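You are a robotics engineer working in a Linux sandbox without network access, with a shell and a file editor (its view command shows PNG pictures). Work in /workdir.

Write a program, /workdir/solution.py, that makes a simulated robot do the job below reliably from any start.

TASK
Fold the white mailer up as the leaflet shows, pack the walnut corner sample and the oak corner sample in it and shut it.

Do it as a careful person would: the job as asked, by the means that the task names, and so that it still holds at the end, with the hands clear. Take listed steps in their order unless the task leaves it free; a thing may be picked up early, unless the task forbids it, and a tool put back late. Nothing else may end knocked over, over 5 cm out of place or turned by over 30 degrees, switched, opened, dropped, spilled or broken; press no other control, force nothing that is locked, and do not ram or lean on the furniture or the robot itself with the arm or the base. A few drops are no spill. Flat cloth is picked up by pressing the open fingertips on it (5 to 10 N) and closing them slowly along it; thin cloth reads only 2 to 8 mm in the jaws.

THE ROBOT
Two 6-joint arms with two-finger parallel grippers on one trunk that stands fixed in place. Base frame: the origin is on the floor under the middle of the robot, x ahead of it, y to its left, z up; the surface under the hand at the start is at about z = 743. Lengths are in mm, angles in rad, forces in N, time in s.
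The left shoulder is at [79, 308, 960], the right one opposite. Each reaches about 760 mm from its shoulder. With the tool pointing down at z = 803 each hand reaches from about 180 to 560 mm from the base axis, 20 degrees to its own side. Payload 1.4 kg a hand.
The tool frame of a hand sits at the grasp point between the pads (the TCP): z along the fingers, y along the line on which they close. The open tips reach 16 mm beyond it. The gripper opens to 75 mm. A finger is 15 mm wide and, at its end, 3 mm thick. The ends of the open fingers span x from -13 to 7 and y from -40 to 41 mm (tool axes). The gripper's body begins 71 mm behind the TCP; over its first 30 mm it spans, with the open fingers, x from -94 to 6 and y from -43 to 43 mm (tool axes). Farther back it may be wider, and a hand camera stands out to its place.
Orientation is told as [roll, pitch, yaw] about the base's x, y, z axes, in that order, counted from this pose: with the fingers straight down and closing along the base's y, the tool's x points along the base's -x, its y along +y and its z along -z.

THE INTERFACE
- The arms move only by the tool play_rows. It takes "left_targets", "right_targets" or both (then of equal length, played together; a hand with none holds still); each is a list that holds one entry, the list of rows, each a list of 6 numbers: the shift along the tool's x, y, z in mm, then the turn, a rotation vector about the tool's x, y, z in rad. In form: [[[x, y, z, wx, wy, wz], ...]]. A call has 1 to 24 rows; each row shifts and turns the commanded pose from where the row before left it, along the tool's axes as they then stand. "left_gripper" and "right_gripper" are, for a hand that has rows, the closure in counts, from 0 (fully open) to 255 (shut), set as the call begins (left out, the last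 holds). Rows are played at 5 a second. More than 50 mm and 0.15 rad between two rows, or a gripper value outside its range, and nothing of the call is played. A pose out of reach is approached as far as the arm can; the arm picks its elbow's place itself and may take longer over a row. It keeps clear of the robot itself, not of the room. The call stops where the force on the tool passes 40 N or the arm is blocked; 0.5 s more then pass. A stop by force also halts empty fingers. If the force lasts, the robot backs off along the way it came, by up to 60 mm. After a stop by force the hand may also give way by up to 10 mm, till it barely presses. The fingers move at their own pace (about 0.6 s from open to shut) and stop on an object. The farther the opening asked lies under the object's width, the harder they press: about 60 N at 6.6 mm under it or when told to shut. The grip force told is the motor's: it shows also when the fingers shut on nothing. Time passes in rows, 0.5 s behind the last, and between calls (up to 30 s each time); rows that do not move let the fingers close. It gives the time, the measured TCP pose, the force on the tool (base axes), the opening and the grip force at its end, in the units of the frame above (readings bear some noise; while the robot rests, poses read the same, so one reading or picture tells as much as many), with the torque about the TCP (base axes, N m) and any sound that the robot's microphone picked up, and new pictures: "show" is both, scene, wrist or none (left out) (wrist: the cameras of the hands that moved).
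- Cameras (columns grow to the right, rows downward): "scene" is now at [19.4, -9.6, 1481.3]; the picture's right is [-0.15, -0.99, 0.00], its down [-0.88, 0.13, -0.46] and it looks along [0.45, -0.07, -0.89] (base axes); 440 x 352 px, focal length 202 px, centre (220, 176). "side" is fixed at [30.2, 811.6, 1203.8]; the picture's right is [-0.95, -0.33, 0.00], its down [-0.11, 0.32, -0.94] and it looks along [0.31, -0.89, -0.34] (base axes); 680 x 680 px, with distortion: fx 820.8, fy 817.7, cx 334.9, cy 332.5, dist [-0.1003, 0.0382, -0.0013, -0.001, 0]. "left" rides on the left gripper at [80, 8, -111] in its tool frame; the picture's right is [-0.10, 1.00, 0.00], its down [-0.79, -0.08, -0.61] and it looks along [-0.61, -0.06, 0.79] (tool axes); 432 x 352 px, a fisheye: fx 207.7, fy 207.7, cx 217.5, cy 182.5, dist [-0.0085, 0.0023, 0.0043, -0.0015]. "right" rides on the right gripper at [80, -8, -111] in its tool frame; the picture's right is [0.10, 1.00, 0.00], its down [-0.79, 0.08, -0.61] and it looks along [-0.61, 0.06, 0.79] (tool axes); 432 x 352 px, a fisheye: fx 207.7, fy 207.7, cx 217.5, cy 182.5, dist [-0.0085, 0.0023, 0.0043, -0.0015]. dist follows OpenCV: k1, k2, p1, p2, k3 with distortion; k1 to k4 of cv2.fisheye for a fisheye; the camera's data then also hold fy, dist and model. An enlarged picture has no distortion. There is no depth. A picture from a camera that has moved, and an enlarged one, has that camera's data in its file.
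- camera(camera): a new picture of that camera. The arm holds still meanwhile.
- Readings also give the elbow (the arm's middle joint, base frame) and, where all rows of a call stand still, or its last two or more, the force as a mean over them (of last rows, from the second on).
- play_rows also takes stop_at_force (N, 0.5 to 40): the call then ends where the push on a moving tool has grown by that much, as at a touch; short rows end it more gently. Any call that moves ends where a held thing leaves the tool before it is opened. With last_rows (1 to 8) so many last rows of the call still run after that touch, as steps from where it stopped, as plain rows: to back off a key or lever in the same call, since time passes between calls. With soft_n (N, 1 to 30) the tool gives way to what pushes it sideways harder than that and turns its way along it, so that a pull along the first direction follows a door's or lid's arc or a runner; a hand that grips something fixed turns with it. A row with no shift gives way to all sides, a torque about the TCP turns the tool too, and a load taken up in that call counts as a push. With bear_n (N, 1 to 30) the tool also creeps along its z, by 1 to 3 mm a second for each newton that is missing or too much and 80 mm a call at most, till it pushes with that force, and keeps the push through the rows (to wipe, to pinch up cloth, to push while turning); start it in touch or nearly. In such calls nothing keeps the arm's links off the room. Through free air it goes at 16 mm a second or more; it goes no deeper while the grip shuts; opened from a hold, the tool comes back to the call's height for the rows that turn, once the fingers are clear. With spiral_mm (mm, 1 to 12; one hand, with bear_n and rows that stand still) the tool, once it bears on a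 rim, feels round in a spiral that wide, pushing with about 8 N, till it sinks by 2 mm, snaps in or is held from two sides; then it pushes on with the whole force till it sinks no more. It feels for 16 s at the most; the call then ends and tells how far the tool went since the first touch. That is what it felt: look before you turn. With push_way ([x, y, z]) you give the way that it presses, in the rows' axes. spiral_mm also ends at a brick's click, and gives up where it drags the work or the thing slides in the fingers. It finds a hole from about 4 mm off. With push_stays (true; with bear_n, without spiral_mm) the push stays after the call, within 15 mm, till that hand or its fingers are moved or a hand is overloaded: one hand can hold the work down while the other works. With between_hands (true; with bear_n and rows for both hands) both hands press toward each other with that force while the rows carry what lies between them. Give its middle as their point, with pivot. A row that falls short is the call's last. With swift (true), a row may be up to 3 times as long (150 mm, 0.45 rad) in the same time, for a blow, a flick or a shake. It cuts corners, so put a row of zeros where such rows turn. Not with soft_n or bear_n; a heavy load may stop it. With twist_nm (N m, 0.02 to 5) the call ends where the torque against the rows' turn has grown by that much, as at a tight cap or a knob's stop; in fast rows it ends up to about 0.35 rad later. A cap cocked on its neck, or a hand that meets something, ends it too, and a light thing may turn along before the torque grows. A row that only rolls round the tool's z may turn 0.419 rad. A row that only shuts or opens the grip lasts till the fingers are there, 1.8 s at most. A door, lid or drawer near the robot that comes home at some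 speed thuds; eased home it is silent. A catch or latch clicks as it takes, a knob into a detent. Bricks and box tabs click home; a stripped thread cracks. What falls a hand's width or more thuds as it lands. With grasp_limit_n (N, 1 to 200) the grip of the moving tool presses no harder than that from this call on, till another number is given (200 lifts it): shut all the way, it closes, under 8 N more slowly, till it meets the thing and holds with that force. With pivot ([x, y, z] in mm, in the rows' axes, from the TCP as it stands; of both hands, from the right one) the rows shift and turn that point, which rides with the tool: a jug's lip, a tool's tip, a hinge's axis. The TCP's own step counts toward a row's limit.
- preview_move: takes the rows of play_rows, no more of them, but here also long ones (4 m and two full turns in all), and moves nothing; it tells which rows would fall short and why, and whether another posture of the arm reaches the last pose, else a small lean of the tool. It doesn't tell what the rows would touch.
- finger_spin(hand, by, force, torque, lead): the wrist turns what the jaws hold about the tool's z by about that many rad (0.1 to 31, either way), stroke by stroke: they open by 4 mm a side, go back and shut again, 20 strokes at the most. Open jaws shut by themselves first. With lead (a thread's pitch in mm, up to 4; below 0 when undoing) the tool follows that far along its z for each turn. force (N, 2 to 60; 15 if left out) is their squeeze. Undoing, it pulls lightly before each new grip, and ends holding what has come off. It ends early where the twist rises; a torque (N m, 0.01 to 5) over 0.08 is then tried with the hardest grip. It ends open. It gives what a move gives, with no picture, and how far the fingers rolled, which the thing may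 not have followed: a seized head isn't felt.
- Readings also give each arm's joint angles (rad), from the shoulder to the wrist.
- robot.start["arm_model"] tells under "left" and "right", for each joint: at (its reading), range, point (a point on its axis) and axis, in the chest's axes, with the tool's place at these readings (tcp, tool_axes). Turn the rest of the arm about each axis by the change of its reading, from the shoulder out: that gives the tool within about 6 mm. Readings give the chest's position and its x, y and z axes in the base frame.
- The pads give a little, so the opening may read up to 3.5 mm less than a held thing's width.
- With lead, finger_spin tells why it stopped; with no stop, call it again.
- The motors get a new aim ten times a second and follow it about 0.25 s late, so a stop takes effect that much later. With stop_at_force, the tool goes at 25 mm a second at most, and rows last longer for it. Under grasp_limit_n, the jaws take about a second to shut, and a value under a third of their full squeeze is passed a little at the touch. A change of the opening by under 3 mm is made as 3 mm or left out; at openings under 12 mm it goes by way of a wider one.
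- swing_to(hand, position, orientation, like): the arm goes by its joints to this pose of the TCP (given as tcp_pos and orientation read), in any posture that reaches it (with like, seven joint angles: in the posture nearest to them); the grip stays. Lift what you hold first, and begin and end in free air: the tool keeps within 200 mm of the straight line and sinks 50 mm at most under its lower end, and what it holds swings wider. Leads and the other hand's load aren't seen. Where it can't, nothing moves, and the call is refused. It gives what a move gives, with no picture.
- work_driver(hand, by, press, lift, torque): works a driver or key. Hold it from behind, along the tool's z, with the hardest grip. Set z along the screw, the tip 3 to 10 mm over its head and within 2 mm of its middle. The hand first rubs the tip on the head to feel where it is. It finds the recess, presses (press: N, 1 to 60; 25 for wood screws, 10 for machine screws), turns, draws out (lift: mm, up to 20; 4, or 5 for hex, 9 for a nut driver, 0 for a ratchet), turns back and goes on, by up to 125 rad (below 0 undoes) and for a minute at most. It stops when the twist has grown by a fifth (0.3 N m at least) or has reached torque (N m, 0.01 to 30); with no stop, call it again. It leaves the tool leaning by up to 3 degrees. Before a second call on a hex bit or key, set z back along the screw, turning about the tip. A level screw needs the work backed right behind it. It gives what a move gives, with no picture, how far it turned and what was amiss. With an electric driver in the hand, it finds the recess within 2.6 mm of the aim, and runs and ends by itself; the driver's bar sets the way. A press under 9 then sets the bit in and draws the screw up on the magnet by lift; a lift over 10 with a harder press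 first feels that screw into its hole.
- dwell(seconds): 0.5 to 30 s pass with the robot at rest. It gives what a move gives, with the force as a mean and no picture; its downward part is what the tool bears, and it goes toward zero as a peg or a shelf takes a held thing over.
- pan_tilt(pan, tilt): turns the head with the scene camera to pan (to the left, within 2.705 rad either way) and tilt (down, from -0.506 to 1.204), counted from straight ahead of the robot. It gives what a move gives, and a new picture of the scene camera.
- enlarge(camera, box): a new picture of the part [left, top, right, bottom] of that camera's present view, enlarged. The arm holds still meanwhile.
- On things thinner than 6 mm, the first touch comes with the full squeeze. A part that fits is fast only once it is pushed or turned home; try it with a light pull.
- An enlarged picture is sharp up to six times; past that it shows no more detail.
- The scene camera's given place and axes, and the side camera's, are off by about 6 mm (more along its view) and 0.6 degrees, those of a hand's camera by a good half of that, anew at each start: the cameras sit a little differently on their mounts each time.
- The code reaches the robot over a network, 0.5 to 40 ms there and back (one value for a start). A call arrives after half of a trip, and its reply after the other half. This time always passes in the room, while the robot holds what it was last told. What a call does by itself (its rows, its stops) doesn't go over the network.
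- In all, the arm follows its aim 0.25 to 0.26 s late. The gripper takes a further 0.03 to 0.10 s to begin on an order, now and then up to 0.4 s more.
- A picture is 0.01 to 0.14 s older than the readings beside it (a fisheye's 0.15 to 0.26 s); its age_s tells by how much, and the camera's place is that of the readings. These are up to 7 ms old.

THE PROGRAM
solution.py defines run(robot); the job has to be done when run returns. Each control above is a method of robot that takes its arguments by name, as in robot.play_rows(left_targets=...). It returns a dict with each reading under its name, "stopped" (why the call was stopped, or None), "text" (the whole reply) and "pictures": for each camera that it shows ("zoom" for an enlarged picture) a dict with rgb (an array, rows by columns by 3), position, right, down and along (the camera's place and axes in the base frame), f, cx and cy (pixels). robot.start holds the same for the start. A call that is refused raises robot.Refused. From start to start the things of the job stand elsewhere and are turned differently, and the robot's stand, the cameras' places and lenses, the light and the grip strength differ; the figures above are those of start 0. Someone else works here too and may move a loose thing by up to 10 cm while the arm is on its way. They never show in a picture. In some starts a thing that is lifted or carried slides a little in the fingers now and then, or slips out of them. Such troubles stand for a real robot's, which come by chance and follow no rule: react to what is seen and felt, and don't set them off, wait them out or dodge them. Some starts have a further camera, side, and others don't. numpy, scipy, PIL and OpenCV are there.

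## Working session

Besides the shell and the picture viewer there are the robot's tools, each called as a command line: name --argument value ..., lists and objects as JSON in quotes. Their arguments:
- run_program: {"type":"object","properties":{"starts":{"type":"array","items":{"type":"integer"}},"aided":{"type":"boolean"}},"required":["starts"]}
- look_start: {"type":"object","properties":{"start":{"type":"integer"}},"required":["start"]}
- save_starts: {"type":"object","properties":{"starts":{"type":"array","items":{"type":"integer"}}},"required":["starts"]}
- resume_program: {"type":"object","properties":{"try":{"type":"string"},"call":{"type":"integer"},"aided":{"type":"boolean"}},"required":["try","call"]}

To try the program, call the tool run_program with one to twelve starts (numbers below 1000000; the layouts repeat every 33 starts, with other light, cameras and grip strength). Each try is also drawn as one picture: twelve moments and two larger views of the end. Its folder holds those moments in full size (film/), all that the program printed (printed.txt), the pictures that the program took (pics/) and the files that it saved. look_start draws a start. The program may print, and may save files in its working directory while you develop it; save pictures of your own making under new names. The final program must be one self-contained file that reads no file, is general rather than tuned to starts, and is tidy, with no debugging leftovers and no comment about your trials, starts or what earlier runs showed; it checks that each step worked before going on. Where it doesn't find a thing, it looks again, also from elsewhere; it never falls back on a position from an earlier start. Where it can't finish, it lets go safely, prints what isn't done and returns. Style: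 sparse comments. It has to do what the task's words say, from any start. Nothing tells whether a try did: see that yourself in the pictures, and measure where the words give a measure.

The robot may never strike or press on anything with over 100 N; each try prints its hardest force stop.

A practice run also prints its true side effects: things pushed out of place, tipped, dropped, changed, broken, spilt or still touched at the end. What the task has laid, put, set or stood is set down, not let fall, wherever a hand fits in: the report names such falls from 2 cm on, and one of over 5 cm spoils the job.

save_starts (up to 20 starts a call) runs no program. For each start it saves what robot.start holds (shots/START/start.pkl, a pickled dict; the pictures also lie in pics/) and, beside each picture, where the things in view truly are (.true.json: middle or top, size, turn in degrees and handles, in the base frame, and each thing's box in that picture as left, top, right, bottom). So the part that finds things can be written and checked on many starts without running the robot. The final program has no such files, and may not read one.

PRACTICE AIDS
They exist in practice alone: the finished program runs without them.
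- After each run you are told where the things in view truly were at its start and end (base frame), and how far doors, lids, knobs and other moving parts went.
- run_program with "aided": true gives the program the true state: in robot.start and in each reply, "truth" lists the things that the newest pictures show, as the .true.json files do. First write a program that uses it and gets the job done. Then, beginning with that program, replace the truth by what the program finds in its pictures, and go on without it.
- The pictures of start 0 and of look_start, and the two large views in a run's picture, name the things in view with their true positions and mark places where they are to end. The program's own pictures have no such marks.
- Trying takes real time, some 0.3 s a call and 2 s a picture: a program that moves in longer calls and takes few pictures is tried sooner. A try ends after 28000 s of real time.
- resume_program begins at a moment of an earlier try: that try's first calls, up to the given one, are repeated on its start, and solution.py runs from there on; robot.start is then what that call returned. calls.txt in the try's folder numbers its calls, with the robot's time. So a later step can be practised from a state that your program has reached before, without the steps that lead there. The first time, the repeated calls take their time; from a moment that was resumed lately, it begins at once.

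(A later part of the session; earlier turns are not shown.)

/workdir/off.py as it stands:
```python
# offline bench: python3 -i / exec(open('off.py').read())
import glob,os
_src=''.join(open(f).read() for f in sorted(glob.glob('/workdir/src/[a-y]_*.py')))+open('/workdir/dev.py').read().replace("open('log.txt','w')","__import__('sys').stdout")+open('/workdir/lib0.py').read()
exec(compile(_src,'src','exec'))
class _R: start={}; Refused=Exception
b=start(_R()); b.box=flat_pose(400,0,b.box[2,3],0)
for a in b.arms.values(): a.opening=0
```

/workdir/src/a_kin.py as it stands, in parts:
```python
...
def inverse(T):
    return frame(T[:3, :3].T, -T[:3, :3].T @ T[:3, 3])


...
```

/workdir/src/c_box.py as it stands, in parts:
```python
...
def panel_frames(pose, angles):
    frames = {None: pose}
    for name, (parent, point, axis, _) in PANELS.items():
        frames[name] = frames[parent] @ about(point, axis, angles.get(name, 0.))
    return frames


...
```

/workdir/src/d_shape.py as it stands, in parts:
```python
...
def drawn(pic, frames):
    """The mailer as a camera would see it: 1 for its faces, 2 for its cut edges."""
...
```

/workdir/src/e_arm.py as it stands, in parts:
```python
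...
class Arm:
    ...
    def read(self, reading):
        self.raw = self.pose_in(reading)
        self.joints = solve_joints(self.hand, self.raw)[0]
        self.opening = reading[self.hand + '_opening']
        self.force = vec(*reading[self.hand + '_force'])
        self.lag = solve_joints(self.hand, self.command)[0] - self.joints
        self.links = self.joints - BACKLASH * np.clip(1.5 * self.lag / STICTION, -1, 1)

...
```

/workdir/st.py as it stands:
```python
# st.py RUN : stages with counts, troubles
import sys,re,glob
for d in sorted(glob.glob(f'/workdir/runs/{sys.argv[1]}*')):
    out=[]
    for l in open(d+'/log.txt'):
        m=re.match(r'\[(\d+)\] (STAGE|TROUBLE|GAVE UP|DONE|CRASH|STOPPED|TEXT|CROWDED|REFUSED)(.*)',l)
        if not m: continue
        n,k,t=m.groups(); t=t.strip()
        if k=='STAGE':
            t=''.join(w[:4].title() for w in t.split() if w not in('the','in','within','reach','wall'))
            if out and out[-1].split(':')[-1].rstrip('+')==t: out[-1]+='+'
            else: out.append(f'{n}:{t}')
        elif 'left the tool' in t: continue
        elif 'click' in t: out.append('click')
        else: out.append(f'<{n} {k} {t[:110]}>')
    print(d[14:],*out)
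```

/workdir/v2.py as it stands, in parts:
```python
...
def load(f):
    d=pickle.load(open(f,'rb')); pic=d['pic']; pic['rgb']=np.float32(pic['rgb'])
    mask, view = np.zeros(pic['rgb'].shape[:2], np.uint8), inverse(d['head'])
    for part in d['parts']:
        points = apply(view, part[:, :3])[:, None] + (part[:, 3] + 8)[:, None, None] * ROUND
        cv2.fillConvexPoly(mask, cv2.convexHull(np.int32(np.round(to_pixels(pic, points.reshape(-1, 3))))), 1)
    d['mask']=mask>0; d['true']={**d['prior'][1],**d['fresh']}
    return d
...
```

run_program --starts '[9,11,12,13,14,15]' --aided true

```text
start 9: the program ran to its end; ended at 1196 s after 671 calls; force stops 2, the hardest at 40 N; side effects: none; picture: runs/111_start9/film.png
truly, at the start (base frame, mm): white mailer middle [387.0, -180.0, 744.0], turned -107.0 degrees; walnut corner sample middle [680.0, -23.0, 753.0], turned -30.0 degrees; white mailer inside top [391.0, -181.0, 746.0], turned -107.0 degrees; oak corner sample middle [428.0, -482.0, 753.0], turned 68.0 degrees; white mailer right outer wall middle [346.0, -313.0, 744.0], turned to 0.0 degrees (shut 90.0, open 0.0); white mailer right wall top middle [336.0, -347.0, 744.0], turned to -0.0 degrees (shut 90.0, open 0.0); white mailer right inner wall middle [326.0, -379.0, 744.0], turned to -0.0 degrees (shut 90.0, open 0.0); white mailer right front ear middle [255.0, -280.0, 744.0], turned to -0.0 degrees (shut 90.0, open 0.0); white mailer right back ear middle [440.0, -337.0, 744.0], turned to 0.0 degrees (shut 90.0, open 0.0); packing work board middle [468.0, -309.0, 738.0], turned -107.0 degrees; white mailer front wall middle [294.0, -151.0, 744.0], turned to 0.0 degrees (shut 90.0, open 0.0); white mailer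 back wall middle [481.0, -209.0, 744.0], turned to 0.0 degrees (shut 90.0, open 0.0); white mailer right lid wing middle [539.0, -353.0, 744.0], turned to 0.0 degrees (shut 90.0, open 0.0); white mailer lid middle [573.0, -237.0, 744.0], turned to -0.0 degrees (shut 90.0, open 0.0); shirt mount middle [557.0, 440.0, 742.0], turned -104.0 degrees; white mailer left outer wall middle [429.0, -46.0, 744.0], turned to 0.0 degrees (shut 90.0, open 0.0)
truly, at the end (base frame, mm): white mailer middle [425.0, -35.0, 744.0], turned -96.0 degrees; walnut corner sample middle [447.0, -78.0, 756.0], turned -10.0 degrees; white mailer inside top [429.0, -36.0, 746.0], turned -96.0 degrees; oak corner sample middle [452.0, -19.0, 756.0], turned 174.0 degrees; white mailer left lid wing middle [465.0, 58.0, 868.0], turned to 90.8 degrees (shut 90.0, open 0.0); white mailer left wall top middle [436.0, 70.0, 807.0], turned to 92.8 degrees (shut 90.0, open 0.0); white mailer tuck flap middle [439.0, -36.0, 926.0], turned to 94.8 degrees (shut 90.0, open 0.0); white mailer lid middle [478.0, -40.0, 871.0], turned to 11.6 degrees (shut 90.0, open 0.0); white mailer left outer wall middle [436.0, 73.0, 776.0], turned to 89.6 degrees (shut 90.0, open 0.0); white mailer left inner wall middle [435.0, 66.0, 776.0], turned to 86.6 degrees (shut 90.0, open 0.0); white mailer left back ear middle [472.0, 66.0, 775.0], turned to 89.6 degrees (shut 90.0, open 0.0); white mailer left front ear middle [399.0, 73.0, 775.0], turned to 89.6 degrees (shut 90.0, open 0.0); white mailer back wall middle [491.0, -42.0, 776.0], turned to 90.0 degrees (shut 90.0, open 0.0); white mailer front wall middle [359.0, -29.0, 776.0], turned to 89.7 degrees (shut 90.0, open 0.0); white mailer right lid wing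 middle [446.0, -142.0, 868.0], turned to 72.1 degrees (shut 90.0, open 0.0); white mailer right wall top middle [415.0, -140.0, 807.0], turned to 93.7 degrees (shut 90.0, open 0.0)
truly, parts that move: white mailer right outer wall turns from 90 (shut) to 0 (open) degrees: 0 at the start, -0.1 to 90.5 on the way, 89.6 at the end; white mailer right wall top turns from 90 (shut) to 0 (open) degrees: -0 at the start, -0 to 99.2 on the way, 93.7 at the end; white mailer right inner wall turns from 90 (shut) to 0 (open) degrees: -0 at the start, -0 to 113.3 on the way, 85.6 at the end; white mailer right front ear turns from 90 (shut) to 0 (open) degrees: -0 at the start, -6.4 to 160.3 on the way, 89.6 at the end; white mailer right back ear turns from 90 (shut) to 0 (open) degrees: 0 at the start, -9.1 to 163.1 on the way, 89.6 at the end; white mailer front wall turns from 90 (shut) to 0 (open) degrees: 0 at the start, 0 to 137.9 on the way, 89.7 at the end; white mailer back wall turns from 90 (shut) to 0 (open) degrees: 0 at the start, 0 to 91.2 on the way, 90 at the end; white mailer right lid wing turns from 90 (shut) to 0 (open) degrees: 0 at the start, 0 to 172 on the way, 72.1 at the end

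start 11: the program ran to its end; ended at 770 s after 449 calls; force stops 1, the hardest at 44 N; side effects: none; picture: runs/111_start11/film.png
truly, at the start (base frame, mm): white mailer middle [345.0, -38.0, 751.0], turned -95.0 degrees; walnut corner sample middle [519.0, 238.0, 759.0], turned -71.0 degrees; white mailer inside top [349.0, -38.0, 752.0], turned -95.0 degrees; oak corner sample middle [381.0, -440.0, 759.0], turned -103.0 degrees; white mailer right outer wall middle [333.0, -177.0, 751.0], turned to 0.0 degrees (shut 90.0, open 0.0); white mailer right front ear middle [237.0, -164.0, 751.0], turned to -0.0 degrees (shut 90.0, open 0.0); white mailer right wall top middle [330.0, -212.0, 751.0], turned to -0.0 degrees (shut 90.0, open 0.0); white mailer right inner wall middle [327.0, -246.0, 751.0], turned to -0.0 degrees (shut 90.0, open 0.0); white mailer right back ear middle [430.0, -181.0, 751.0], turned to 0.0 degrees (shut 90.0, open 0.0); white mailer front wall middle [248.0, -29.0, 751.0], turned to 0.0 degrees (shut 90.0, open 0.0); shirt mount middle [443.0, 605.0, 748.0], turned -98.0 degrees; packing work board middle [451.0, -148.0, 745.0], turned -95.0 degrees; white mailer back wall middle [443.0, -47.0, 751.0], turned to 0.0 degrees (shut 90.0, open 0.0); white mailer left inner wall middle [363.0, 170.0, 751.0], turned to -0.0 degrees (shut 90.0, open 0.0); white mailer right lid wing middle [530.0, -175.0, 751.0], turned to 0.0 degrees (shut 90.0, open 0.0); white mailer left wall top middle [360.0, 136.0, 751.0], turned to -0.0 degrees (shut 90.0, open 0.0)
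truly, at the end (base frame, mm): white mailer middle [370.0, -10.0, 751.0], turned -87.0 degrees; walnut corner sample middle [273.0, -499.0, 759.0], turned -31.0 degrees; white mailer inside top [374.0, -10.0, 752.0], turned -87.0 degrees; oak corner sample middle [381.0, -440.0, 759.0], turned -103.0 degrees; white mailer left inner wall middle [364.0, 131.0, 836.0], turned to 17.5 degrees (shut 90.0, open 0.0); white mailer left wall top middle [363.0, 138.0, 803.0], turned to 35.8 degrees (shut 90.0, open 0.0); shirt mount middle [443.0, 605.0, 748.0], turned -98.0 degrees; white mailer right inner wall middle [379.0, -218.0, 760.0], turned to 14.4 degrees (shut 90.0, open 0.0); mailer leaflet middle [592.0, -466.0, 882.0], turned -95.0 degrees; white mailer left lid wing middle [453.0, 114.0, 878.0], turned to -1.6 degrees (shut 90.0, open 0.0); white mailer left outer wall middle [364.0, 118.0, 775.0], turned to 50.4 degrees (shut 90.0, open 0.0); white mailer left front ear middle [323.0, 98.0, 785.0], turned to 80.3 degrees (shut 90.0, open 0.0); white mailer right wall top middle [378.0, -185.0, 752.0], turned to 1.2 degrees (shut 90.0, open 0.0); white mailer left back ear middle [407.0, 102.0, 785.0], turned to 79.5 degrees (shut 90.0, open 0.0); white mailer right front ear middle [332.0, -126.0, 785.0], turned to 73.5 degrees (shut 90.0, open 0.0); white mailer right lid wing middle [463.0, -127.0, 878.0], turned to 0.0 degrees (shut 90.0, open 0.0)
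truly, parts that move: white mailer right outer wall turns from 90 (shut) to 0 (open) degrees: 0 at the start, -0.1 to 3.4 on the way, 0.7 at the end; white mailer right front ear turns from 90 (shut) to 0 (open) degrees: -0 at the start, -6.1 to 133.6 on the way, 73.5 at the end; white mailer right wall top turns from 90 (shut) to 0 (open) degrees: -0 at the start, -0 to 6.3 on the way, 1.2 at the end; white mailer right inner wall turns from 90 (shut) to 0 (open) degrees: -0 at the start, -0 to 40.6 on the way, 14.4 at the end; white mailer right back ear turns from 90 (shut) to 0 (open) degrees: 0 at the start, -10.2 to 133.6 on the way, 72.7 at the end; white mailer front wall turns from 90 (shut) to 0 (open) degrees: 0 at the start, 0 to 137.8 on the way, 81.5 at the end; white mailer back wall turns from 90 (shut) to 0 (open) degrees: 0 at the start, -0.1 to 89.7 on the way, 80.5 at the end; white mailer left inner wall turns from 90 (shut) to 0 (open) degrees: -0 at the start, -0 to 41 on the way, 17.5 at the end

start 12: the program ran to its end; ended at 1102 s after 673 calls; force stops 0; side effects: none; picture: runs/111_start12/film.png
truly, at the start (base frame, mm): white mailer middle [361.0, -44.0, 757.0], turned -99.0 degrees; walnut corner sample middle [703.0, 227.0, 765.0], turned 133.0 degrees; white mailer inside top [365.0, -45.0, 758.0], turned -99.0 degrees; oak corner sample middle [362.0, -364.0, 765.0], turned -70.0 degrees; white mailer right outer wall middle [339.0, -183.0, 757.0], turned to 0.0 degrees (shut 90.0, open 0.0); white mailer right front ear middle [244.0, -162.0, 757.0], turned to -0.0 degrees (shut 90.0, open 0.0); white mailer right wall top middle [333.0, -217.0, 757.0], turned to -0.0 degrees (shut 90.0,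 open 0.0); white mailer right inner wall middle [328.0, -251.0, 757.0], turned to -0.0 degrees (shut 90.0, open 0.0); white mailer front wall middle [265.0, -29.0, 757.0], turned to 0.0 degrees (shut 90.0, open 0.0); white mailer right back ear middle [435.0, -193.0, 757.0], turned to 0.0 degrees (shut 90.0, open 0.0); packing work board middle [459.0, -162.0, 751.0], turned -99.0 degrees; white mailer back wall middle [458.0, -60.0, 757.0], turned to 0.0 degrees (shut 90.0, open 0.0); white mailer right lid wing middle [535.0, -195.0, 757.0], turned to 0.0 degrees (shut 90.0, open 0.0); white mailer left inner wall middle [395.0, 162.0, 757.0], turned to -0.0 degrees (shut 90.0, open 0.0); white mailer left front ear middle [288.0, 104.0, 757.0], turned to -0.0 degrees (shut 90.0, open 0.0); white mailer left outer wall middle [384.0, 94.0, 757.0], turned to 0.0 degrees (shut 90.0, open 0.0)
truly, at the end (base frame, mm): white mailer middle [370.0, -158.0, 757.0], turned -109.0 degrees; walnut corner sample middle [389.0, -5.0, 795.0], turned 144.0 degrees; white mailer inside top [374.0, -159.0, 758.0], turned -109.0 degrees; oak corner sample middle [364.0, -177.0, 768.0], turned -19.0 degrees; white mailer right lid wing middle [380.0, -264.0, 887.0], turned to 91.0 degrees (shut 90.0, open 0.0); white mailer right wall top middle [335.0, -257.0, 820.0], turned to 92.6 degrees (shut 90.0, open 0.0); white mailer right back ear middle [370.0, -269.0, 787.0], turned to 89.6 degrees (shut 90.0, open 0.0); white mailer right outer wall middle [334.0, -260.0, 788.0], turned to 89.6 degrees (shut 90.0, open 0.0); white mailer right inner wall middle [336.0, -253.0, 788.0], turned to 86.7 degrees (shut 90.0, open 0.0); white mailer tuck flap middle [436.0, -181.0, 977.0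], turned to -0.1 degrees (shut 90.0, open 0.0); white mailer right front ear middle [300.0, -244.0, 787.0], turned to 89.6 degrees (shut 90.0, open 0.0); white mailer lid middle [435.0, -180.0, 885.0], turned to -0.3 degrees (shut 90.0, open 0.0); white mailer back wall middle [433.0, -180.0, 788.0], turned to 89.3 degrees (shut 90.0, open 0.0); mailer leaflet middle [576.0, -490.0, 888.0], turned -99.0 degrees; white mailer front wall middle [307.0, -135.0, 788.0], turned to 89.4 degrees (shut 90.0, open 0.0); packing work board middle [459.0, -162.0, 751.0], turned -99.0 degrees
truly, parts that move: white mailer right outer wall turns from 90 (shut) to 0 (open) degrees: 0 at the start, -0.1 to 90.5 on the way, 89.6 at the end; white mailer right front ear turns from 90 (shut) to 0 (open) degrees: -0 at the start, -6.6 to 160.1 on the way, 89.6 at the end; white mailer right wall top turns from 90 (shut) to 0 (open) degrees: -0 at the start, -0 to 99.6 on the way, 92.6 at the end; white mailer right inner wall turns from 90 (shut) to 0 (open) degrees: -0 at the start, -0 to 114.1 on the way, 86.7 at the end; white mailer front wall turns from 90 (shut) to 0 (open) degrees: 0 at the start, 0 to 138 on the way, 89.4 at the end; white mailer right back ear turns from 90 (shut) to 0 (open) degrees: 0 at the start, -8.3 to 162.8 on the way, 89.6 at the end; white mailer back wall turns from 90 (shut) to 0 (open) degrees: 0 at the start, 0 to 89.3 on the way, 89.3 at the end; white mailer right lid wing turns from 90 (shut) to 0 (open) degrees: 0 at the start, 0 to 172 on the way, 91 at the end

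start 13: the program ran to its end; ended at 1179 s after 700 calls; force stops 1, the hardest at 47 N; side effects: none; picture: runs/111_start13/film.png
truly, at the start (base frame, mm): white mailer middle [356.0, -58.0, 760.0], turned -87.0 degrees; walnut corner sample middle [615.0, 225.0, 769.0], turned 23.0 degrees; white mailer inside top [360.0, -58.0, 762.0], turned -87.0 degrees; oak corner sample middle [417.0, -401.0, 769.0], turned -123.0 degrees; shirt mount middle [350.0, 597.0, 758.0], turned -87.0 degrees; white mailer right inner wall middle [369.0, -267.0, 760.0], turned to -0.0 degrees (shut 90.0, open 0.0); white mailer left inner wall middle [344.0, 151.0, 760.0], turned to -0.0 degrees (shut 90.0, open 0.0); white mailer right wall top middle [367.0, -233.0, 760.0], turned to -0.0 degrees (shut 90.0, open 0.0); white mailer right front ear middle [268.0, -198.0, 760.0], turned to -0.0 degrees (shut 90.0, open 0.0); white mailer left wall top middle [346.0, 117.0, 760.0], turned to -0.0 degrees (shut 90.0, open 0.0); white mailer right outer wall middle [365.0, -198.0, 760.0], turned to 0.0 degrees (shut 90.0, open 0.0); white mailer left outer wall middle [348.0, 82.0, 760.0], turned to 0.0 degrees (shut 90.0, open 0.0); white mailer left front ear middle [252.0, 71.0, 760.0], turned to -0.0 degrees (shut 90.0, open 0.0); white mailer left back ear middle [445.0, 82.0, 760.0], turned to 0.0 degrees (shut 90.0, open 0.0); white mailer right back ear middle [461.0, -187.0, 760.0], turned to 0.0 degrees (shut 90.0, open 0.0); mailer leaflet middle [664.0, -445.0, 891.0], turned -87.0 degrees
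truly, at the end (base frame, mm): white mailer middle [397.0, 7.0, 760.0], turned -91.0 degrees; walnut corner sample middle [401.0, -20.0, 772.0], turned -2.0 degrees; oak corner sample middle [403.0, 26.0, 772.0], turned -180.0 degrees; shirt mount middle [350.0, 597.0, 758.0], turned -87.0 degrees; white mailer left wall top middle [398.0, 112.0, 823.0], turned to 92.7 degrees (shut 90.0, open 0.0); white mailer left outer wall middle [398.0, 116.0, 792.0], turned to 89.6 degrees (shut 90.0, open 0.0); white mailer left lid wing middle [397.0, 105.0, 800.0], turned to 89.1 degrees (shut 90.0, open 0.0); white mailer left inner wall middle [398.0, 109.0, 792.0], turned to 86.6 degrees (shut 90.0, open 0.0); white mailer left back ear middle [435.0, 112.0, 790.0], turned to 89.6 degrees (shut 90.0, open 0.0); white mailer tuck flap middle [333.0, 8.0, 796.0], turned to 90.5 degrees (shut 90.0, open 0.0); white mailer front wall middle [330.0, 8.0, 791.0], turned to 89.2 degrees (shut 90.0, open 0.0)
truly, parts that move: white mailer right inner wall turns from 90 (shut) to 0 (open) degrees: -0 at the start, -0.1 to 110.8 on the way, 86.9 at the end; white mailer left inner wall turns from 90 (shut) to 0 (open) degrees: -0 at the start, -0.1 to 112.3 on the way, 86.6 at the end; white mailer right wall top turns from 90 (shut) to 0 (open) degrees: -0 at the start, -0 to 99.5 on the way, 92.5 at the end; white mailer right front ear turns from 90 (shut) to 0 (open) degrees: -0 at the start, -8.3 to 161 on the way, 89.6 at the end; white mailer left wall top turns from 90 (shut) to 0 (open) degrees: -0 at the start, -0.5 to 98.1 on the way, 92.7 at the end; white mailer right outer wall turns from 90 (shut) to 0 (open) degrees: 0 at the start, -0.1 to 90.4 on the way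, 89.6 at the end; white mailer left outer wall turns from 90 (shut) to 0 (open) degrees: 0 at the start, -0.1 to 90.5 on the way, 89.6 at the end; white mailer left front ear turns from 90 (shut) to 0 (open) degrees: -0 at the start, -8.3 to 113.9 on the way, 89.6 at the end

start 14: the program ran to its end; ended at 264 s after 156 calls; force stops 0; side effects: none; picture: runs/111_start14/film.png
truly, at the start (base frame, mm): white mailer middle [509.0, -100.0, 749.0], turned 137.0 degrees; walnut corner sample middle [743.0, 106.0, 757.0], turned -171.0 degrees; white mailer inside top [507.0, -103.0, 750.0], turned 137.0 degrees; oak corner sample middle [358.0, -462.0, 757.0], turned 102.0 degrees; white mailer right lid wing middle [287.0, -159.0, 749.0], turned to 0.0 degrees (shut 90.0, open 0.0); white mailer right back ear middle [345.0, -77.0, 749.0], turned to 0.0 degrees (shut 90.0, open 0.0); white mailer lid middle [376.0, -241.0, 749.0], turned to 0.0 degrees (shut 90.0, open 0.0); white mailer tuck flap middle [312.0, -308.0, 749.0], turned to -0.0 degrees (shut 90.0, open 0.0); white mailer back wall middle [442.0, -171.0, 749.0], turned to -0.0 degrees (shut 90.0, open 0.0); white mailer right outer wall middle [408.0, -3.0, 749.0], turned to 0.0 degrees (shut 90.0, open 0.0); packing work board middle [481.0, -242.0, 743.0], turned -101.0 degrees; white mailer right wall top middle [382.0, 20.0, 749.0], turned to -0.0 degrees (shut 90.0, open 0.0); white mailer right inner wall middle [357.0, 44.0, 749.0], turned to -0.0 degrees (shut 90.0, open 0.0); white mailer left lid wing middle [462.0, -325.0, 749.0], turned to 0.0 degrees (shut 90.0, open 0.0); white mailer left back ear middle [541.0, -263.0, 749.0], turned to 0.0 degrees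 (shut 90.0, open 0.0); shirt mount middle [561.0, 552.0, 746.0], turned -103.0 degrees
truly, at the end (base frame, mm): white mailer middle [509.0, -100.0, 749.0], turned 137.0 degrees; walnut corner sample middle [399.0, -26.0, 760.0], turned -178.0 degrees; white mailer inside top [507.0, -103.0, 750.0], turned 137.0 degrees; oak corner sample middle [358.0, -462.0, 757.0], turned 102.0 degrees; white mailer tuck flap middle [312.0, -309.0, 749.0], turned to -0.0 degrees (shut 90.0, open 0.0); white mailer left lid wing middle [462.0, -325.0, 749.0], turned to 0.0 degrees (shut 90.0, open 0.0); mailer leaflet middle [588.0, -574.0, 880.0], turned -101.0 degrees; white mailer lid middle [376.0, -241.0, 749.0], turned to -0.0 degrees (shut 90.0, open 0.0); shirt mount middle [561.0, 552.0, 746.0], turned -103.0 degrees; white mailer right lid wing middle [287.0, -159.0, 749.0], turned to 0.0 degrees (shut 90.0, open 0.0); white mailer right inner wall middle [357.0, 44.0, 749.0], turned to -0.0 degrees (shut 90.0, open 0.0); packing work board middle [481.0, -242.0, 743.0], turned -101.0 degrees
truly, parts that move: white mailer right lid wing turns from 90 (shut) to 0 (open) degrees: 0 at the start, 0 to 0 on the way, 0 at the end; white mailer right back ear turns from 90 (shut) to 0 (open) degrees: 0 at the start, 0 to 0 on the way, 0 at the end; white mailer lid turns from 90 (shut) to 0 (open) degrees: 0 at the start, 0 to 0 on the way, -0 at the end; white mailer tuck flap turns from 90 (shut) to 0 (open) degrees: -0 at the start, -0 to -0 on the way, -0 at the end; white mailer back wall turns from 90 (shut) to 0 (open) degrees: -0 at the start, -0 to -0 on the way, 0 at the end; white mailer right outer wall turns from 90 (shut) to 0 (open) degrees: 0 at the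 start, 0 to 0 on the way, -0 at the end; white mailer right wall top turns from 90 (shut) to 0 (open) degrees: -0 at the start, -0 to -0 on the way, 0 at the end; white mailer right inner wall turns from 90 (shut) to 0 (open) degrees: -0 at the start, -0 to -0 on the way, -0 at the end

start 15: the program ran to its end; ended at 492 s after 285 calls; force stops 0; side effects: none; picture: runs/111_start15/film.png
truly, at the start (base frame, mm): white mailer middle [369.0, 23.0, 748.0], turned -88.0 degrees; walnut corner sample middle [553.0, 374.0, 757.0], turned -133.0 degrees; white mailer inside top [373.0, 23.0, 750.0], turned -88.0 degrees; oak corner sample middle [460.0, -357.0, 757.0], turned 8.0 degrees; white mailer left outer wall middle [363.0, 163.0, 748.0], turned to 0.0 degrees (shut 90.0, open 0.0); white mailer left front ear middle [267.0, 154.0, 748.0], turned to -0.0 degrees (shut 90.0, open 0.0); white mailer left wall top middle [362.0, 198.0, 748.0], turned to -0.0 degrees (shut 90.0, open 0.0); white mailer left inner wall middle [360.0, 232.0, 748.0], turned to -0.0 degrees (shut 90.0, open 0.0); white mailer left back ear middle [460.0, 162.0, 748.0], turned to 0.0 degrees (shut 90.0, open 0.0); white mailer front wall middle [271.0, 19.0, 748.0], turned to 0.0 degrees (shut 90.0, open 0.0); white mailer back wall middle [467.0, 27.0, 748.0], turned to 0.0 degrees (shut 90.0, open 0.0); white mailer left lid wing middle [560.0, 152.0, 748.0], turned to 0.0 degrees (shut 90.0, open 0.0); white mailer right inner wall middle [377.0, -186.0, 748.0], turned to -0.0 degrees (shut 90.0, open 0.0); white mailer right front ear middle [278.0, -116.0, 748.0], turned to -0.0 degrees (shut 90.0, open 0.0); white mailer lid middle [563.0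, 31.0, 748.0], turned to -0.0 degrees (shut 90.0, open 0.0); white mailer right outer wall middle [375.0, -117.0, 748.0], turned to 0.0 degrees (shut 90.0, open 0.0)
truly, at the end (base frame, mm): white mailer middle [387.0, 7.0, 749.0], turned -88.0 degrees; walnut corner sample middle [553.0, 374.0, 757.0], turned -133.0 degrees; white mailer inside top [391.0, 7.0, 750.0], turned -88.0 degrees; oak corner sample middle [460.0, -452.0, 757.0], turned 0.0 degrees; white mailer left front ear middle [286.0, 138.0, 749.0], turned to 0.0 degrees (shut 90.0, open 0.0); white mailer front wall middle [290.0, 4.0, 748.0], turned to 0.0 degrees (shut 90.0, open 0.0); white mailer left outer wall middle [382.0, 147.0, 749.0], turned to 0.1 degrees (shut 90.0, open 0.0); white mailer left wall top middle [381.0, 182.0, 749.0], turned to -0.4 degrees (shut 90.0, open 0.0); white mailer left inner wall middle [379.0, 215.0, 757.0], turned to 16.9 degrees (shut 90.0, open 0.0); white mailer left back ear middle [479.0, 146.0, 749.0], turned to 0.2 degrees (shut 90.0, open 0.0); white mailer back wall middle [485.0, 11.0, 749.0], turned to -0.0 degrees (shut 90.0, open 0.0); white mailer right front ear middle [296.0, -131.0, 749.0], turned to 0.0 degrees (shut 90.0, open 0.0); white mailer right outer wall middle [393.0, -133.0, 749.0], turned to 0.0 degrees (shut 90.0, open 0.0); packing work board middle [488.0, -72.0, 742.0], turned -88.0 degrees; white mailer right wall top middle [394.0, -167.0, 749.0], turned to -0.4 degrees (shut 90.0, open 0.0); white mailer left lid wing middle [579.0, 135.0, 753.0], turned to 11.6 degrees (shut 90.0, open 0.0)
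truly, parts that move: white mailer left outer wall turns from 90 (shut) to 0 (open) degrees: 0 at the start, -0.1 to 0.1 on the way, 0.1 at the end; white mailer left front ear turns from 90 (shut) to 0 (open) degrees: -0 at the start, -0 to -0 on the way, 0 at the end; white mailer left wall top turns from 90 (shut) to 0 (open) degrees: -0 at the start, -0.4 to 1 on the way, -0.4 at the end; white mailer left inner wall turns from 90 (shut) to 0 (open) degrees: -0 at the start, -0 to 43.3 on the way, 16.9 at the end; white mailer left back ear turns from 90 (shut) to 0 (open) degrees: 0 at the start, 0 to 0.2 on the way, 0.2 at the end; white mailer front wall turns from 90 (shut) to 0 (open) degrees: 0 at the start, 0 to 0 on the way, 0 at the end; white mailer back wall turns from 90 (shut) to 0 (open) degrees: 0 at the start, -0.1 to 0 on the way, -0 at the end; white mailer left lid wing turns from 90 (shut) to 0 (open) degrees: 0 at the start, 0 to 33.9 on the way, 11.6 at the end
```

```bash
cd /workdir && python3 st.py 111 | cut -c1-1500; grep -h "look.*!" runs/111*/log.txt | grep -vE '^[^!]*(![LR][fb]e=[0-9]+ ?)+$' | cut -c1-110 | head -30
```

```text
111_start11 55:PutSampAsid+ <81 TEXT right hand out of reach, approached as far as the arm can: row 1 (row 1: the arm can't take that pose from thi> 108:SlidMail+ 207:LoosRighSide 221:LoosLeftSide 238:LoosLeftWing 255:LoosFron 271:RaisFron 294:RaisBack 329:FlatLeftWing 348:TurnLeftEars 366:TurnRighEars 395:LockLeftSide <442 STOPPED stopped in row 3 (left hand): the force on the tool passed its limit a [2.2, 1.0, 7.0] [-0.5, -1.2, 1.9]> <442 TROUBLE a move was cut short ['lock_left:2012', 'roll_side:1469', 'move:870', '_spy_send:2254', 'send:835']> <449 GAVE UP could not lock the left side>
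111_start12 55:PutSampAsid 80:SlidMail+ 173:LoosRighSide 189:LoosLeftSide 206:LoosLeftWing 220:LoosFron 237:RaisFron 263:RaisBack 296:FlatLeftWing 314:TurnLeftEars 332:TurnRighEars 359:LockLeftSide click 425:LockRighSide click 492:FoldRighWing <509 TEXT the left forearm leant on something, up to 4 N> <510 TEXT the left forearm leant on something, up to 5 N> <512 TEXT the left forearm leant on something, up to 8 N> <513 TEXT the left forearm leant on something, up to 8 N> 523:FoldLeftWing <541 TEXT the right forearm leant on something, up to 7 N> <543 TEXT the right forearm leant on something, up to 12 N> <544 TEXT the right forearm leant on something, up to 6 N> 560:PackSamp <570 TROUBLE a move was cut short ['pack:1782', 'travel:928', 'move:870', '_spy_send:2254', 'send:835']> 578:PackSamp++ <673 GAVE UP a sample was not found>
111_start13 55:PutSampAsid++ 130:SlidMail 197:LoosRighSide 214:LoosLeftSide 229:LoosLeftWing 246:LoosFron 259:RaisFron 282:RaisBack 322:FlatLeftWing <338 STOPPED stopped in row 2 (right hand): the force on the tool passed its limit  [-3.4, 0.0, -1.1] [-0.3, 0.5, 0.5]> <338 TROUBLE a move was cut short ['<lambda>:2051', 'flatten_wing:1976', 'straighten_wing:1398', 'move:870', '_spy_send:225> 345:TurnLeftEars 372:TurnRighEars 398:LockLeftSide click 470:LockRighSide click 539:FoldRighWing <556 TEXT the left forearm leant on something, up to 7 N> <558 TEXT the left forearm leant on something, up to 9 N> <559 TEXT the left forearm leant on something, up to 8 N> 569:FoldLeftWing <586 TEXT the right forearm leant on something, up to 7 N> <588 TEXT the right forearm leant on something, up to 11 N> <589 TEXT the right forearm leant on something, up to 8 N> 605:PackSamp+ 659:ShutLid <700 DONE >
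111_start14 55:PutSampAsid+++++++ <156 GAVE UP could not put the samples aside>
111_start15 55:PutSampAsid 80:SlidMail 149:LoosRighSide 165:LoosLeftSide 182:LoosLeftWing 198:LoosFron+++++ <285 GAVE UP could not loosen the front wall>
111_start9 55:PutSampAsid 83:SlidMail 154:LoosRighSide 169:LoosLeftSide 183:LoosLeftWing 200:LoosFron <212 STOPPED stopped in row 11 (left hand): the force on the tool passed its limit  [3.8, -2.8, 2.0] [0.4, 0.2, 1.1]> <212 TROUBLE a move was cut short ['loosen_front:1938', 'pry_front:1300', 'pry:1286', 'move:870', '_spy_send:2254', 'send:8> 216:LoosFron 233:RaisFron 257:RaisBack 293:FlatLeftWing <308 STOPPED stopped in row 2 (right hand): the force on the tool passed its limit  [-5.8, -0.3, -1.3] [-0.2, 0.1, 2.0]> <308 TROUBLE a move was cut short ['<lambda>:2051', 'flatten_wing:1976', 'straighten_wing:1398', 'move:870', '_spy_send:225> 315:TurnLeftEars 340:TurnRighEars 369:LockLeftSide click 438:LockRighSide click 504:FoldRighWing <522 TEXT the left forearm leant on something, up to 7 N> <523 TEXT the left forearm leant on something, up to 11 N> <524 TEXT the left forearm leant on something, up to 8 N> <525 TEXT the left forearm leant on something, up to 4 N> 534:FoldLeftWing <551 TEXT the right forearm leant on something, up to 6 N> <552 TEXT the right forearm leant on something, up to 11 N> <553 TEXT the right forearm leant on something, up to 7 N> 569:PackSamp+ 625:ShutLid+ <670 TEXT left hand out of reach, approached as far as the arm can: row 3 (row 3: joint 5 at its end (1 is at the should> <670 TROUBLE a move was cut short ['close_lid:2061', 'fold_tuck:1562', 'pinch:1387', 'move:870', '_spy_send:2254', 'send:83> <671 TEXT left hand out of reach, approached as far as
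[238] look (-0,1,-0) q95 Linner=11 !Rinner=14
[255] look (0,-0,0) q95 !Rinner=14
[294] look (1,-0,-0) q97 front=77 Linner=13 Rinner=8 !Rinner=14
[302] look (0,-1,0) q97 Linner=10 !Rinner=14
[329] look (-1,0,0) q95 back=82 !Linner=15
[338] look (0,-0,-0) q95 !Rinner=14
[350] look (0,0,-0) q95 !Linner=15
[408] look (0,0,-0) q95 Linner=8 !Linner=15
[449] look (1,-14,2) q93 front=81 back=80 Louter=55 Linner=45 Rbe=73 Rinner=12 !Linner=18 !Ltop=36
[287] look (1,-1,-1) q97 back=39 !Lwing=17
[313] look (2,-1,-1) q95 !Lwing=18
[322] look (-1,0,0) q94 back=81 !Linner=17
[696] look (-0,6,-1) q84 Lwing=67 !Lwing=89
[699] look (-1,2,-0) q94 lid=85 tuck=82 !Lwing=89 !tuck=90
[216] look (3,-0,-0) q96 !Rinner=15
[475] look (0,0,-0) q90 front=77 !front=90
```

```bash
cd /workdir && sed -n '1,/def joints_for/p' src/e_arm.py; sed -n '/def calibrate/,/^class Hands/p' src/e_arm.py | sed -n '/def [a-bd-z]/,$p'; sed -n '438,443p' runs/111_start11/calls.txt | cut -c1-200; ls runs/111_start11 | grep -v "^ck_\|^fit_"
```

```text
STICTION = vec(5.5, 24, 15, 12, 14, 12) / 1000
BACKLASH = vec(2.9, 1.5, 0.7, 1.6, 2.1, 1.5) / 1000
SAG = vec(0, 0, 0, 3.5, 2, 0) / 1000
STIFFNESS = vec(80, 80, 80, 10, 10, 10) * 1000
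# Spread of the base's shift and turn, the joints' zeros, the camera's shift and turn, and the fading shift (mm, mrad).
SPREAD = vec(15, 15, 15, 12, 12, 12, 10, 15, 15, 60, 60, 60, 3, 3, 3, 5, 5, 5, 4, 4, 5, 25)
UNDOING = np.array([(0.22, 0, 0), (0, -0.17, -0.044), (-0.05, 0, 0)])
TIP = vec(0, 0, 16)
NO_PUSH = np.zeros(3)
SLAB = (vec(-200, -470, 822), vec(160, 470, 895))


def slab_distance(points):
    return np.linalg.norm(np.maximum(0, np.maximum(SLAB[0] - points, points - SLAB[1])), axis=-1)


def gap(a, b):
    """Least distance between two sets of balls."""
    return (np.linalg.norm(a[:, None, :3] - b[None, :, :3], axis=2) - a[:, None, 3] - b[None, :, 3]).min()


def span(A, B):
    D = inverse(A) @ B
    return max(np.linalg.norm(apply(D, TIP) - TIP), 130 * np.linalg.norm(turn_vector(D[:3, :3])))


def divided(path, step):
    return [blend(A, B, t, TIP) for A, B in zip(path, path[1:])
            for t in np.linspace(0, 1, 2 + int(span(A, B) / step))[1:]]


def shortfall(reply):
    """By how much (about mm) a row fell short."""
    return max([0] + [max(float(mm), 20 * float(angle))
                      for mm, angle in re.findall(r'short by ([\d.]+) mm and ([\d.]+) rad', reply['text'])])


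def hand_skin(opening):
    """Points on the fingers and on the palm, in the tool's axes."""
    points = [(x, y, z) for x in np.linspace(-94, 8, 9) for y in np.linspace(-43, 43, 8) for z in (-69, -86)]
    for back in range(0, 81, 10):
        thick, wide = np.interp(back, (0, 30, 75), (2.3, 7.5, 28)), np.interp(back, (0, 55), (7, 57))
        points += [(x, s * (opening / 2 + y), 16 - back) for x in np.linspace(-wide, 6, 2 + back // 15)
                   for y in (0, thick) for s in (1, -1)]
    return np.array(points)


def arm_balls(hand, T, j, opening):
    """The hand without its fingertips and the forearm, as rows of x, y, z and radius."""
    wide = max(33., opening / 2 + 12)
    palm = [(x, y, -76, 12) for x in (-6, -44, -82) for y in (-wide, 0, wide)]
    balls = np.array(palm + [(-44, 0, -120, 34), (-44, 0, -166, 38), (40, 0, -115, 8), (87, 0, -115, 20)])
    _, joints, axes = chain(hand, j)
    arm = [joints[4] + 58 * axes[4]] + [joints[3] + t * (joints[2] - joints[3]) for t in np.linspace(0, 1, 6)]
    return np.r_[np.c_[apply(T, balls[:, :3]), balls[:, 3]], np.c_[arm, [38] * 7]]


class Arm:
    """One arm: its readings, its calibration and the aim that it was last given."""

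    def __init__(self, hand, reading):
        self.hand = hand
        self.errors = np.zeros(len(SPREAD))
        self.command = self.pose_in(reading)
        self.mount = None
        self.read(reading)
        self.aim, self.lead, self.push = self.joints.copy(), np.zeros(6), NO_PUSH
        self.point, self.way, self.friction = TIP, np.zeros(6), np.array([STICTION, STICTION])

    def pose_in(self, reading):
        R = Rotation.from_euler('xyz', reading[self.hand + '_orientation']).as_matrix() @ DOWN
        return frame(R, reading[self.hand + '_tcp_pos'])

    def read(self, reading):
        self.raw = self.pose_in(reading)
        self.joints = solve_joints(self.hand, self.raw)[0]
        self.opening = reading[self.hand + '_opening']
        self.force = vec(*reading[self.hand + '_force'])
        self.lag = solve_joints(self.hand, self.command)[0] - self.joints
        self.links = self.joints - BACKLASH * np.clip(1.5 * self.lag / STICTION, -1, 1)

    def base(self, errors):
        shoulder = vec(60, 300 * SIDE[self.hand], 960)
        return nudge(frame(None, shoulder), errors[:6]) @ frame(None, -shoulder)

    def joint_errors(self, j, errors):
        """The joints' zeros, their sag, and a shift that undoes the zeros' effect but fades as the arm stretches."""
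        T, points, axes = chain(self.hand, j)
        lever = np.sum(np.cross(apply(T, (-44, 0, -110)) - points, -EZ) * axes, 1)
        J = np.r_[np.cross(axes, T[:3, 3] - points).T, axes.T] + 1e-6 * np.eye(6)
        step = np.linalg.solve(J, np.r_[UNDOING @ errors[9:12] + errors[18:21], 0, 0, 0])
        step /= max(1, 1000 * np.abs(step).max() / max(40, 120 + errors[21]))
        return errors[6:12] / 1000 + SAG * np.tanh(lever / 15) + step

    def pose_at(self, j, errors=None):
        errors = self.errors if errors is None else errors
        return self.base(errors) @ forward(self.hand, j + self.joint_errors(j, errors))

    def joints_for(self, T):
        def misses(errors):
            out = []
            for j, camera in views:
                T = self.pose_at(j, errors)
                D = inverse(T) @ camera @ inverse(nudge(self.mount, errors[12:18]))
                out.append(np.r_[D[:3, 3], 200 * turn_vector(D[:3, :3])])
            return np.array(out)
        for loss in ('soft_l1', 'cauchy'):
            self.errors = least_squares(lambda e: np.r_[misses(e).ravel() / 0.7, e / SPREAD], self.errors,
                                        loss=loss, f_scale=3, x_scale=SPREAD, max_nfev=20).x
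        return np.linalg.norm(misses(self.errors), axis=1)

    def commanded(self):
        """The pose to ask for so that the soft joints reach the aim and give the push."""
        T, points, axes = chain(self.hand, self.aim)
        give = np.cross(axes, apply(T, self.point) - points) / STIFFNESS[:, None]
        for slant in (0, 0.05, 0.1, 0.15, 0.2):
            push = self.push + slant * max(0, -self.push[2]) * EX
            j = np.clip(self.aim + self.lead + give @ push, LOW + 0.005, HIGH - 0.005)
            if self.push[2] > -2 or self.body_gap(j) > -3:
                break
        return forward(self.hand, j)

    def sliding_lag(self, way):
        return np.where(way > 0, self.friction[0], -self.friction[1])

    def step_to(self, T, push):
        j = self.joints_for(T)[0]
        d = j - self.aim
        full = self.sliding_lag(d) + np.sign(d) * BACKLASH
        self.lead += (full - self.lead) * np.minimum(np.abs(d) / 0.003, 1)
        self.aim, self.push = j, push
        self.way = np.where(np.abs(d) > 0.003, np.sign(d), 0)
        return self.commanded()

    def learn_friction(self):
        for row, way in enumerate((1, -1)):
            seen = np.clip(way * self.lag, 0.2 * STICTION, 1.7 * STICTION)
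            self.friction[row] += 0.4 * (seen - self.friction[row]) * (self.way == way)

    def trim(self):
        """Moves the few joints that bring the fingertip home best, and lets the others stick."""
        T, points, axes = chain(self.hand, self.joints)
        J = np.cross(axes, apply(T, TIP) - points).T
        miss = apply(self.goal, TIP) - apply(self.pose, TIP)
        options = []
        for n in (1, 2, 3):
            for used in map(list, itertools.combinations(range(5), n)):
                d = np.zeros(6)
                d[used] = np.linalg.solve(J[:, used].T @ J[:, used] + 900 * np.eye(n), J[:, used].T @ miss)
                doubt = np.where(d * self.way > 0, 0.002, 0.003)[used] * np.linalg.norm(J[:, used], axis=0)
                skew = 60 * axes.T @ (self.links + d - self.aim)
                options.append((np.sum((J @ d - miss) ** 2) + np.sum(doubt ** 2) + np.sum(skew ** 2), d))
        d = min(options, key=lambda o: o[0])[1]
        lag = np.sign(d) * np.maximum(np.abs(self.sliding_lag(d)), np.minimum(np.sign(d) * self.lag, 2 * STICTION))
        self.lead, self.way = self.joints + d + lag - self.aim, np.sign(d)
        return self.commanded()


class Hands:
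438 749.8 s play_rows
439 750.9 s play_rows
440 752.6 s play_rows
441 754.8 s play_rows
442 755.8 s play_rows
443 757.9 s play_rows
calls.txt
film
film.png
lags.pkl
log.txt
pics
printed.txt
solution.py
```

```bash
cd /workdir && grep -E "pry|tilted" runs/111_start15/log.txt | head -14 | tr '\n' ';'; echo; grep -hE "pry" runs/111_start{9,11,12,13}/log.txt | awk 'NR%4==0 || 1' | tr '\n' ';'; echo; sed -n '/^\[560\] STAGE/,$p' runs/111_start12/log.txt | grep -v sample.*[0-9]$ | cut -c1-150;  sed -n '/^\[625\] STAGE/,$p' runs/111_start9/log.txt | cut -c1-220
```

```text
[160] pry [ 0.5 -1.2 -2.7] 62.1 10.8;[161] tilted 57.5;[177] pry [-6.  -0.5 -6.4] 61.8 7.7;[178] tilted 56.4;[193] pry [-7.3 -0.9 -9.8] 61.6 10.1;[194] tilted 54.0;[208] pry [-12.2   3.1  -6. ] 57.0 11.6;[209] tilted 34.0;[223] pry [-10.5   0.9  -5.2] 59.1 5.9;[224] tilted 35.4;[238] pry [-10.7   2.3  -5.1] 56.7 11.2;[239] tilted 35.4;[253] pry [-10.1   1.1  -5.3] 59.4 6.0;[254] tilted 34.3;
[164] pry [ 2.1  0.  -1.5] 64.5 12.5;[178] pry [-0.6  1.2 -2.5] 62.1 11.8;[195] pry [-0.2  1.6 -4.5] 62.4 5.4;[195] RELAXED left [ 1. -6. -0.] ['loosen_wing', 'pry_wing', 'pry', 'move'];[211] pry [-2.5  7.6 -5.4] 65.0 7.0;[212] TROUBLE a move was cut short ['loosen_front:1938', 'pry_front:1300', 'pry:1286', 'move:870', '_spy_send:2254', 'send:835'];[228] pry [-1.2  6.  -8.2] 62.1 8.4;[216] pry [ 0.2  0.3 -4. ] 64.4 11.0;[233] pry [ 0.9 -0.2 -2.6] 64.4 10.2;[250] pry [-5.8  0.  -5.6] 62.4 9.2;[266] pry [-5.5  3.  -3.6] 57.7 10.4;[184] pry [ 1.2  1.1 -2.1] 65.0 6.0;[201] pry [-0.2  0.3 -3.3] 63.8 10.6;[215] pry [-5.   3.9 -7.3] 56.0 10.6;[215] RELAXED left [ 1. -6. -0.] ['loosen_wing', 'pry_wing', 'pry', 'move'];[232] pry [-6.7  3.6 -4.3] 61.2 6.9;[209] pry [-1.3 -1.8 -0.2] 64.1 10.4;[224] pry [ 2.   1.4 -1.9] 65.3 7.5;[241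] pry [-1.   4.1 -2.8] 58.3 9.7;[241] RELAXED left [ 0. -7. -1.] ['loosen_wing', 'pry_wing', 'pry', 'move'];[254] pry [-5.2  4.2 -3.7] 61.6 7.7;
[560] STAGE pack the samples
[560] pack 0 0 right 25
[568] picked 27.3 [  7.3 -29.3   1.7] 3.86
[570] STOPPED stopped in row 5 (right hand): the held thing left the tool; the comma [1.0, 1.0, 1.2] [0.7, 0.0, -0.3]
[570] TROUBLE a move was cut short ['pack:1782', 'travel:928', 'move:870', '_spy_send:2254', 'send:835']
[575] look (-0,-0,0) q86
[578] STAGE pack the samples
[578] pack 0 0 right 25
[586] picked 27.0 [  7.1 -27.2   1.7] 3.2
[600] look (-0,-0,-0) q86
[603] STAGE pack the samples
[603] pack 1 180 left -115.02
[603] shift left [691.6 234.1] [630. 250.] 32.73
[614] picked 27.3 [ 10.5 -28.9   5.4] 9.79
[627] look (0,-0,0) q86
[630] STAGE pack the samples
[630] pack 1 180 left 25
[639] picked 27.3 [ 11.4 -31.4   3.3] 3.94
[658] look (-9,-100,-17) q87 Lwing=87
[659] look (0,-0,-0) q91 Lwing=87
[660] look (-0,-0,0) q89 Lwing=86
[673] GAVE UP a sample was not found
[625] STAGE shut the lid
[655] STOPPED stopped in row 3 (right hand): the held thing left the tool; the comma [-0.6, 0.4, -0.8] [0.9, 0.5, -0.4]
[664] look (-5,4,-5) q86 lid=12
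[667] look (-1,-1,0) q92 tuck=93
[667] STAGE shut the lid
[667] RELAXED left [-6.  3.  0.] ['fold_tuck', 'pinch', 'reach', 'travel']
[670] TEXT left hand out of reach, approached as far as the arm can: row 3 (row 3: joint 5 at its end (1 is at the shoulder); short by 16.0 mm and 0.07 rad)
[670] TROUBLE a move was cut short ['close_lid:2061', 'fold_tuck:1562', 'pinch:1387', 'move:870', '_spy_send:2254', 'send:835']
[671] TEXT left hand out of reach, approached as far as the arm can: row 1 (row 1: joint 4 at its end (1 is at the shoulder); short by 13.0 mm and 0.035 rad)
[671] GAVE UP a move was cut short
```

```bash
cd /workdir && cat > fits.py <<'E'
# fits.py RUN:CALL ... -> m.png with overlay of the found state
exec(open('off.py').read())
ims=[]
for a in sys.argv[1:]:
    r,n=a.split(':'); r=r.replace('_','_start'); f=min(glob.glob(f'runs/{r}/fit_*.pkl'),key=lambda f:abs(int(f[-8:-4])-int(n))); d=pickle.load(open(f,'rb')); pic=d['pic']
    im=np.uint8(np.clip(255*(pic['rgb']/200)**.7,0,255)); im[d['unknown']]=im[d['unknown']]*.85+(0,0,35)
    L=drawn(pic,panel_frames(inverse(d['camera'])@d['found'][0],d['found'][1]))
    im[(L>0)&(cv2.erode(np.uint8(L>0),np.ones((3,3)))==0)]=(255,0,255); im[L==2]=(255,0,0); cv2.putText(im,a,(3,14),0,.5,(255,255,0)); ims.append(im)
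k=min(4,len(ims)); ims+=[0*ims[0]]*(-len(ims)%k)
cv2.imwrite('m.png',np.vstack([np.hstack(ims[i:i+k]) for i in range(0,len(ims),k)])[...,::-1])
E
python3 fits.py 111_12:600 111_12:660 111_9:664 111_9:667 111_13:696 111_13:699 111_11:449 111_15:214; sed -n '/^\[630\] STAGE/,$p' runs/111_start12/log.txt | grep sample | cut -c1-100; sed -n '639,657p' runs/111_start12/calls.txt | tr '\n' ';'
```

```text
[630] STAGE pack the samples
[636] sample [624.2 252.3 752.6] 151.5 0.64 0.95
[662] sample [ 356.2 -169.2  755.6] -18.5 0.73 0.99
[663] sample [ 309.3 -161.   755.6] 87.5 0.49 0.64
[664] sample [ 332.6 -206.6  755.6] -136.0 0.43 0.67
[665] sample [ 313.8 -149.2  755.6] 88.25 0.49 0.45
[665] sample [ 337.2 -205.   755.6] 148.0 0.43 0.46
[666] sample [826.9 261.6 752.6] -106.0 0.31 0.87
[668] sample [ 338.1 -219.5  755.6] 162.5 0.5 0.58
[668] sample [ 309.  -161.   755.6] 91.5 0.4 0.58
[672] sample [ 309.3 -161.   755.6] 87.5 0.49 0.64
[673] sample [ 332.6 -206.6  755.6] -136.0 0.44 0.68
[673] GAVE UP a sample was not found
639 1061.1 s play_rows;640 1062.2 s play_rows;641 1065.5 s play_rows;642 1070.9 s play_rows;643 1071.7 s play_rows;644 1072.4 s play_rows;645 1073.3 s play_rows;646 1075.5 s play_rows;647 1076.2 s play_rows;648 1077.2 s play_rows;649 1078.1 s play_rows;650 1079.1 s play_rows;651 1080.0 s play_rows;652 1081.5 s play_rows;653 1082.7 s play_rows;654 1083.8 s play_rows;655 1085.5 s play_rows;656 1087.1 s play_rows;657 1090.2 s play_rows;Traceback (most recent call last):
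  File "/workdir/fits.py", line 10, in <module>
    cv2.imwrite('m.png',np.vstack([np.hstack(ims[i:i+k]) for i in range(0,len(ims),k)])[...,::-1])
                                   ~~~~~~~~~^^^^^^^^^^^^
    return _nx.concatenate(arrs, 1, dtype=dtype, casting=casting)
           ~~~~~~~~~~~~~~~^^^^^^^^^^^^^^^^^^^^^^^^^^^^^^^^^^^^^^^
ValueError: all the input array dimensions except for the concatenation axis must match exactly, but along dimension 0, the array at index 0 has size 352 and the array at index 3 has size 432
```

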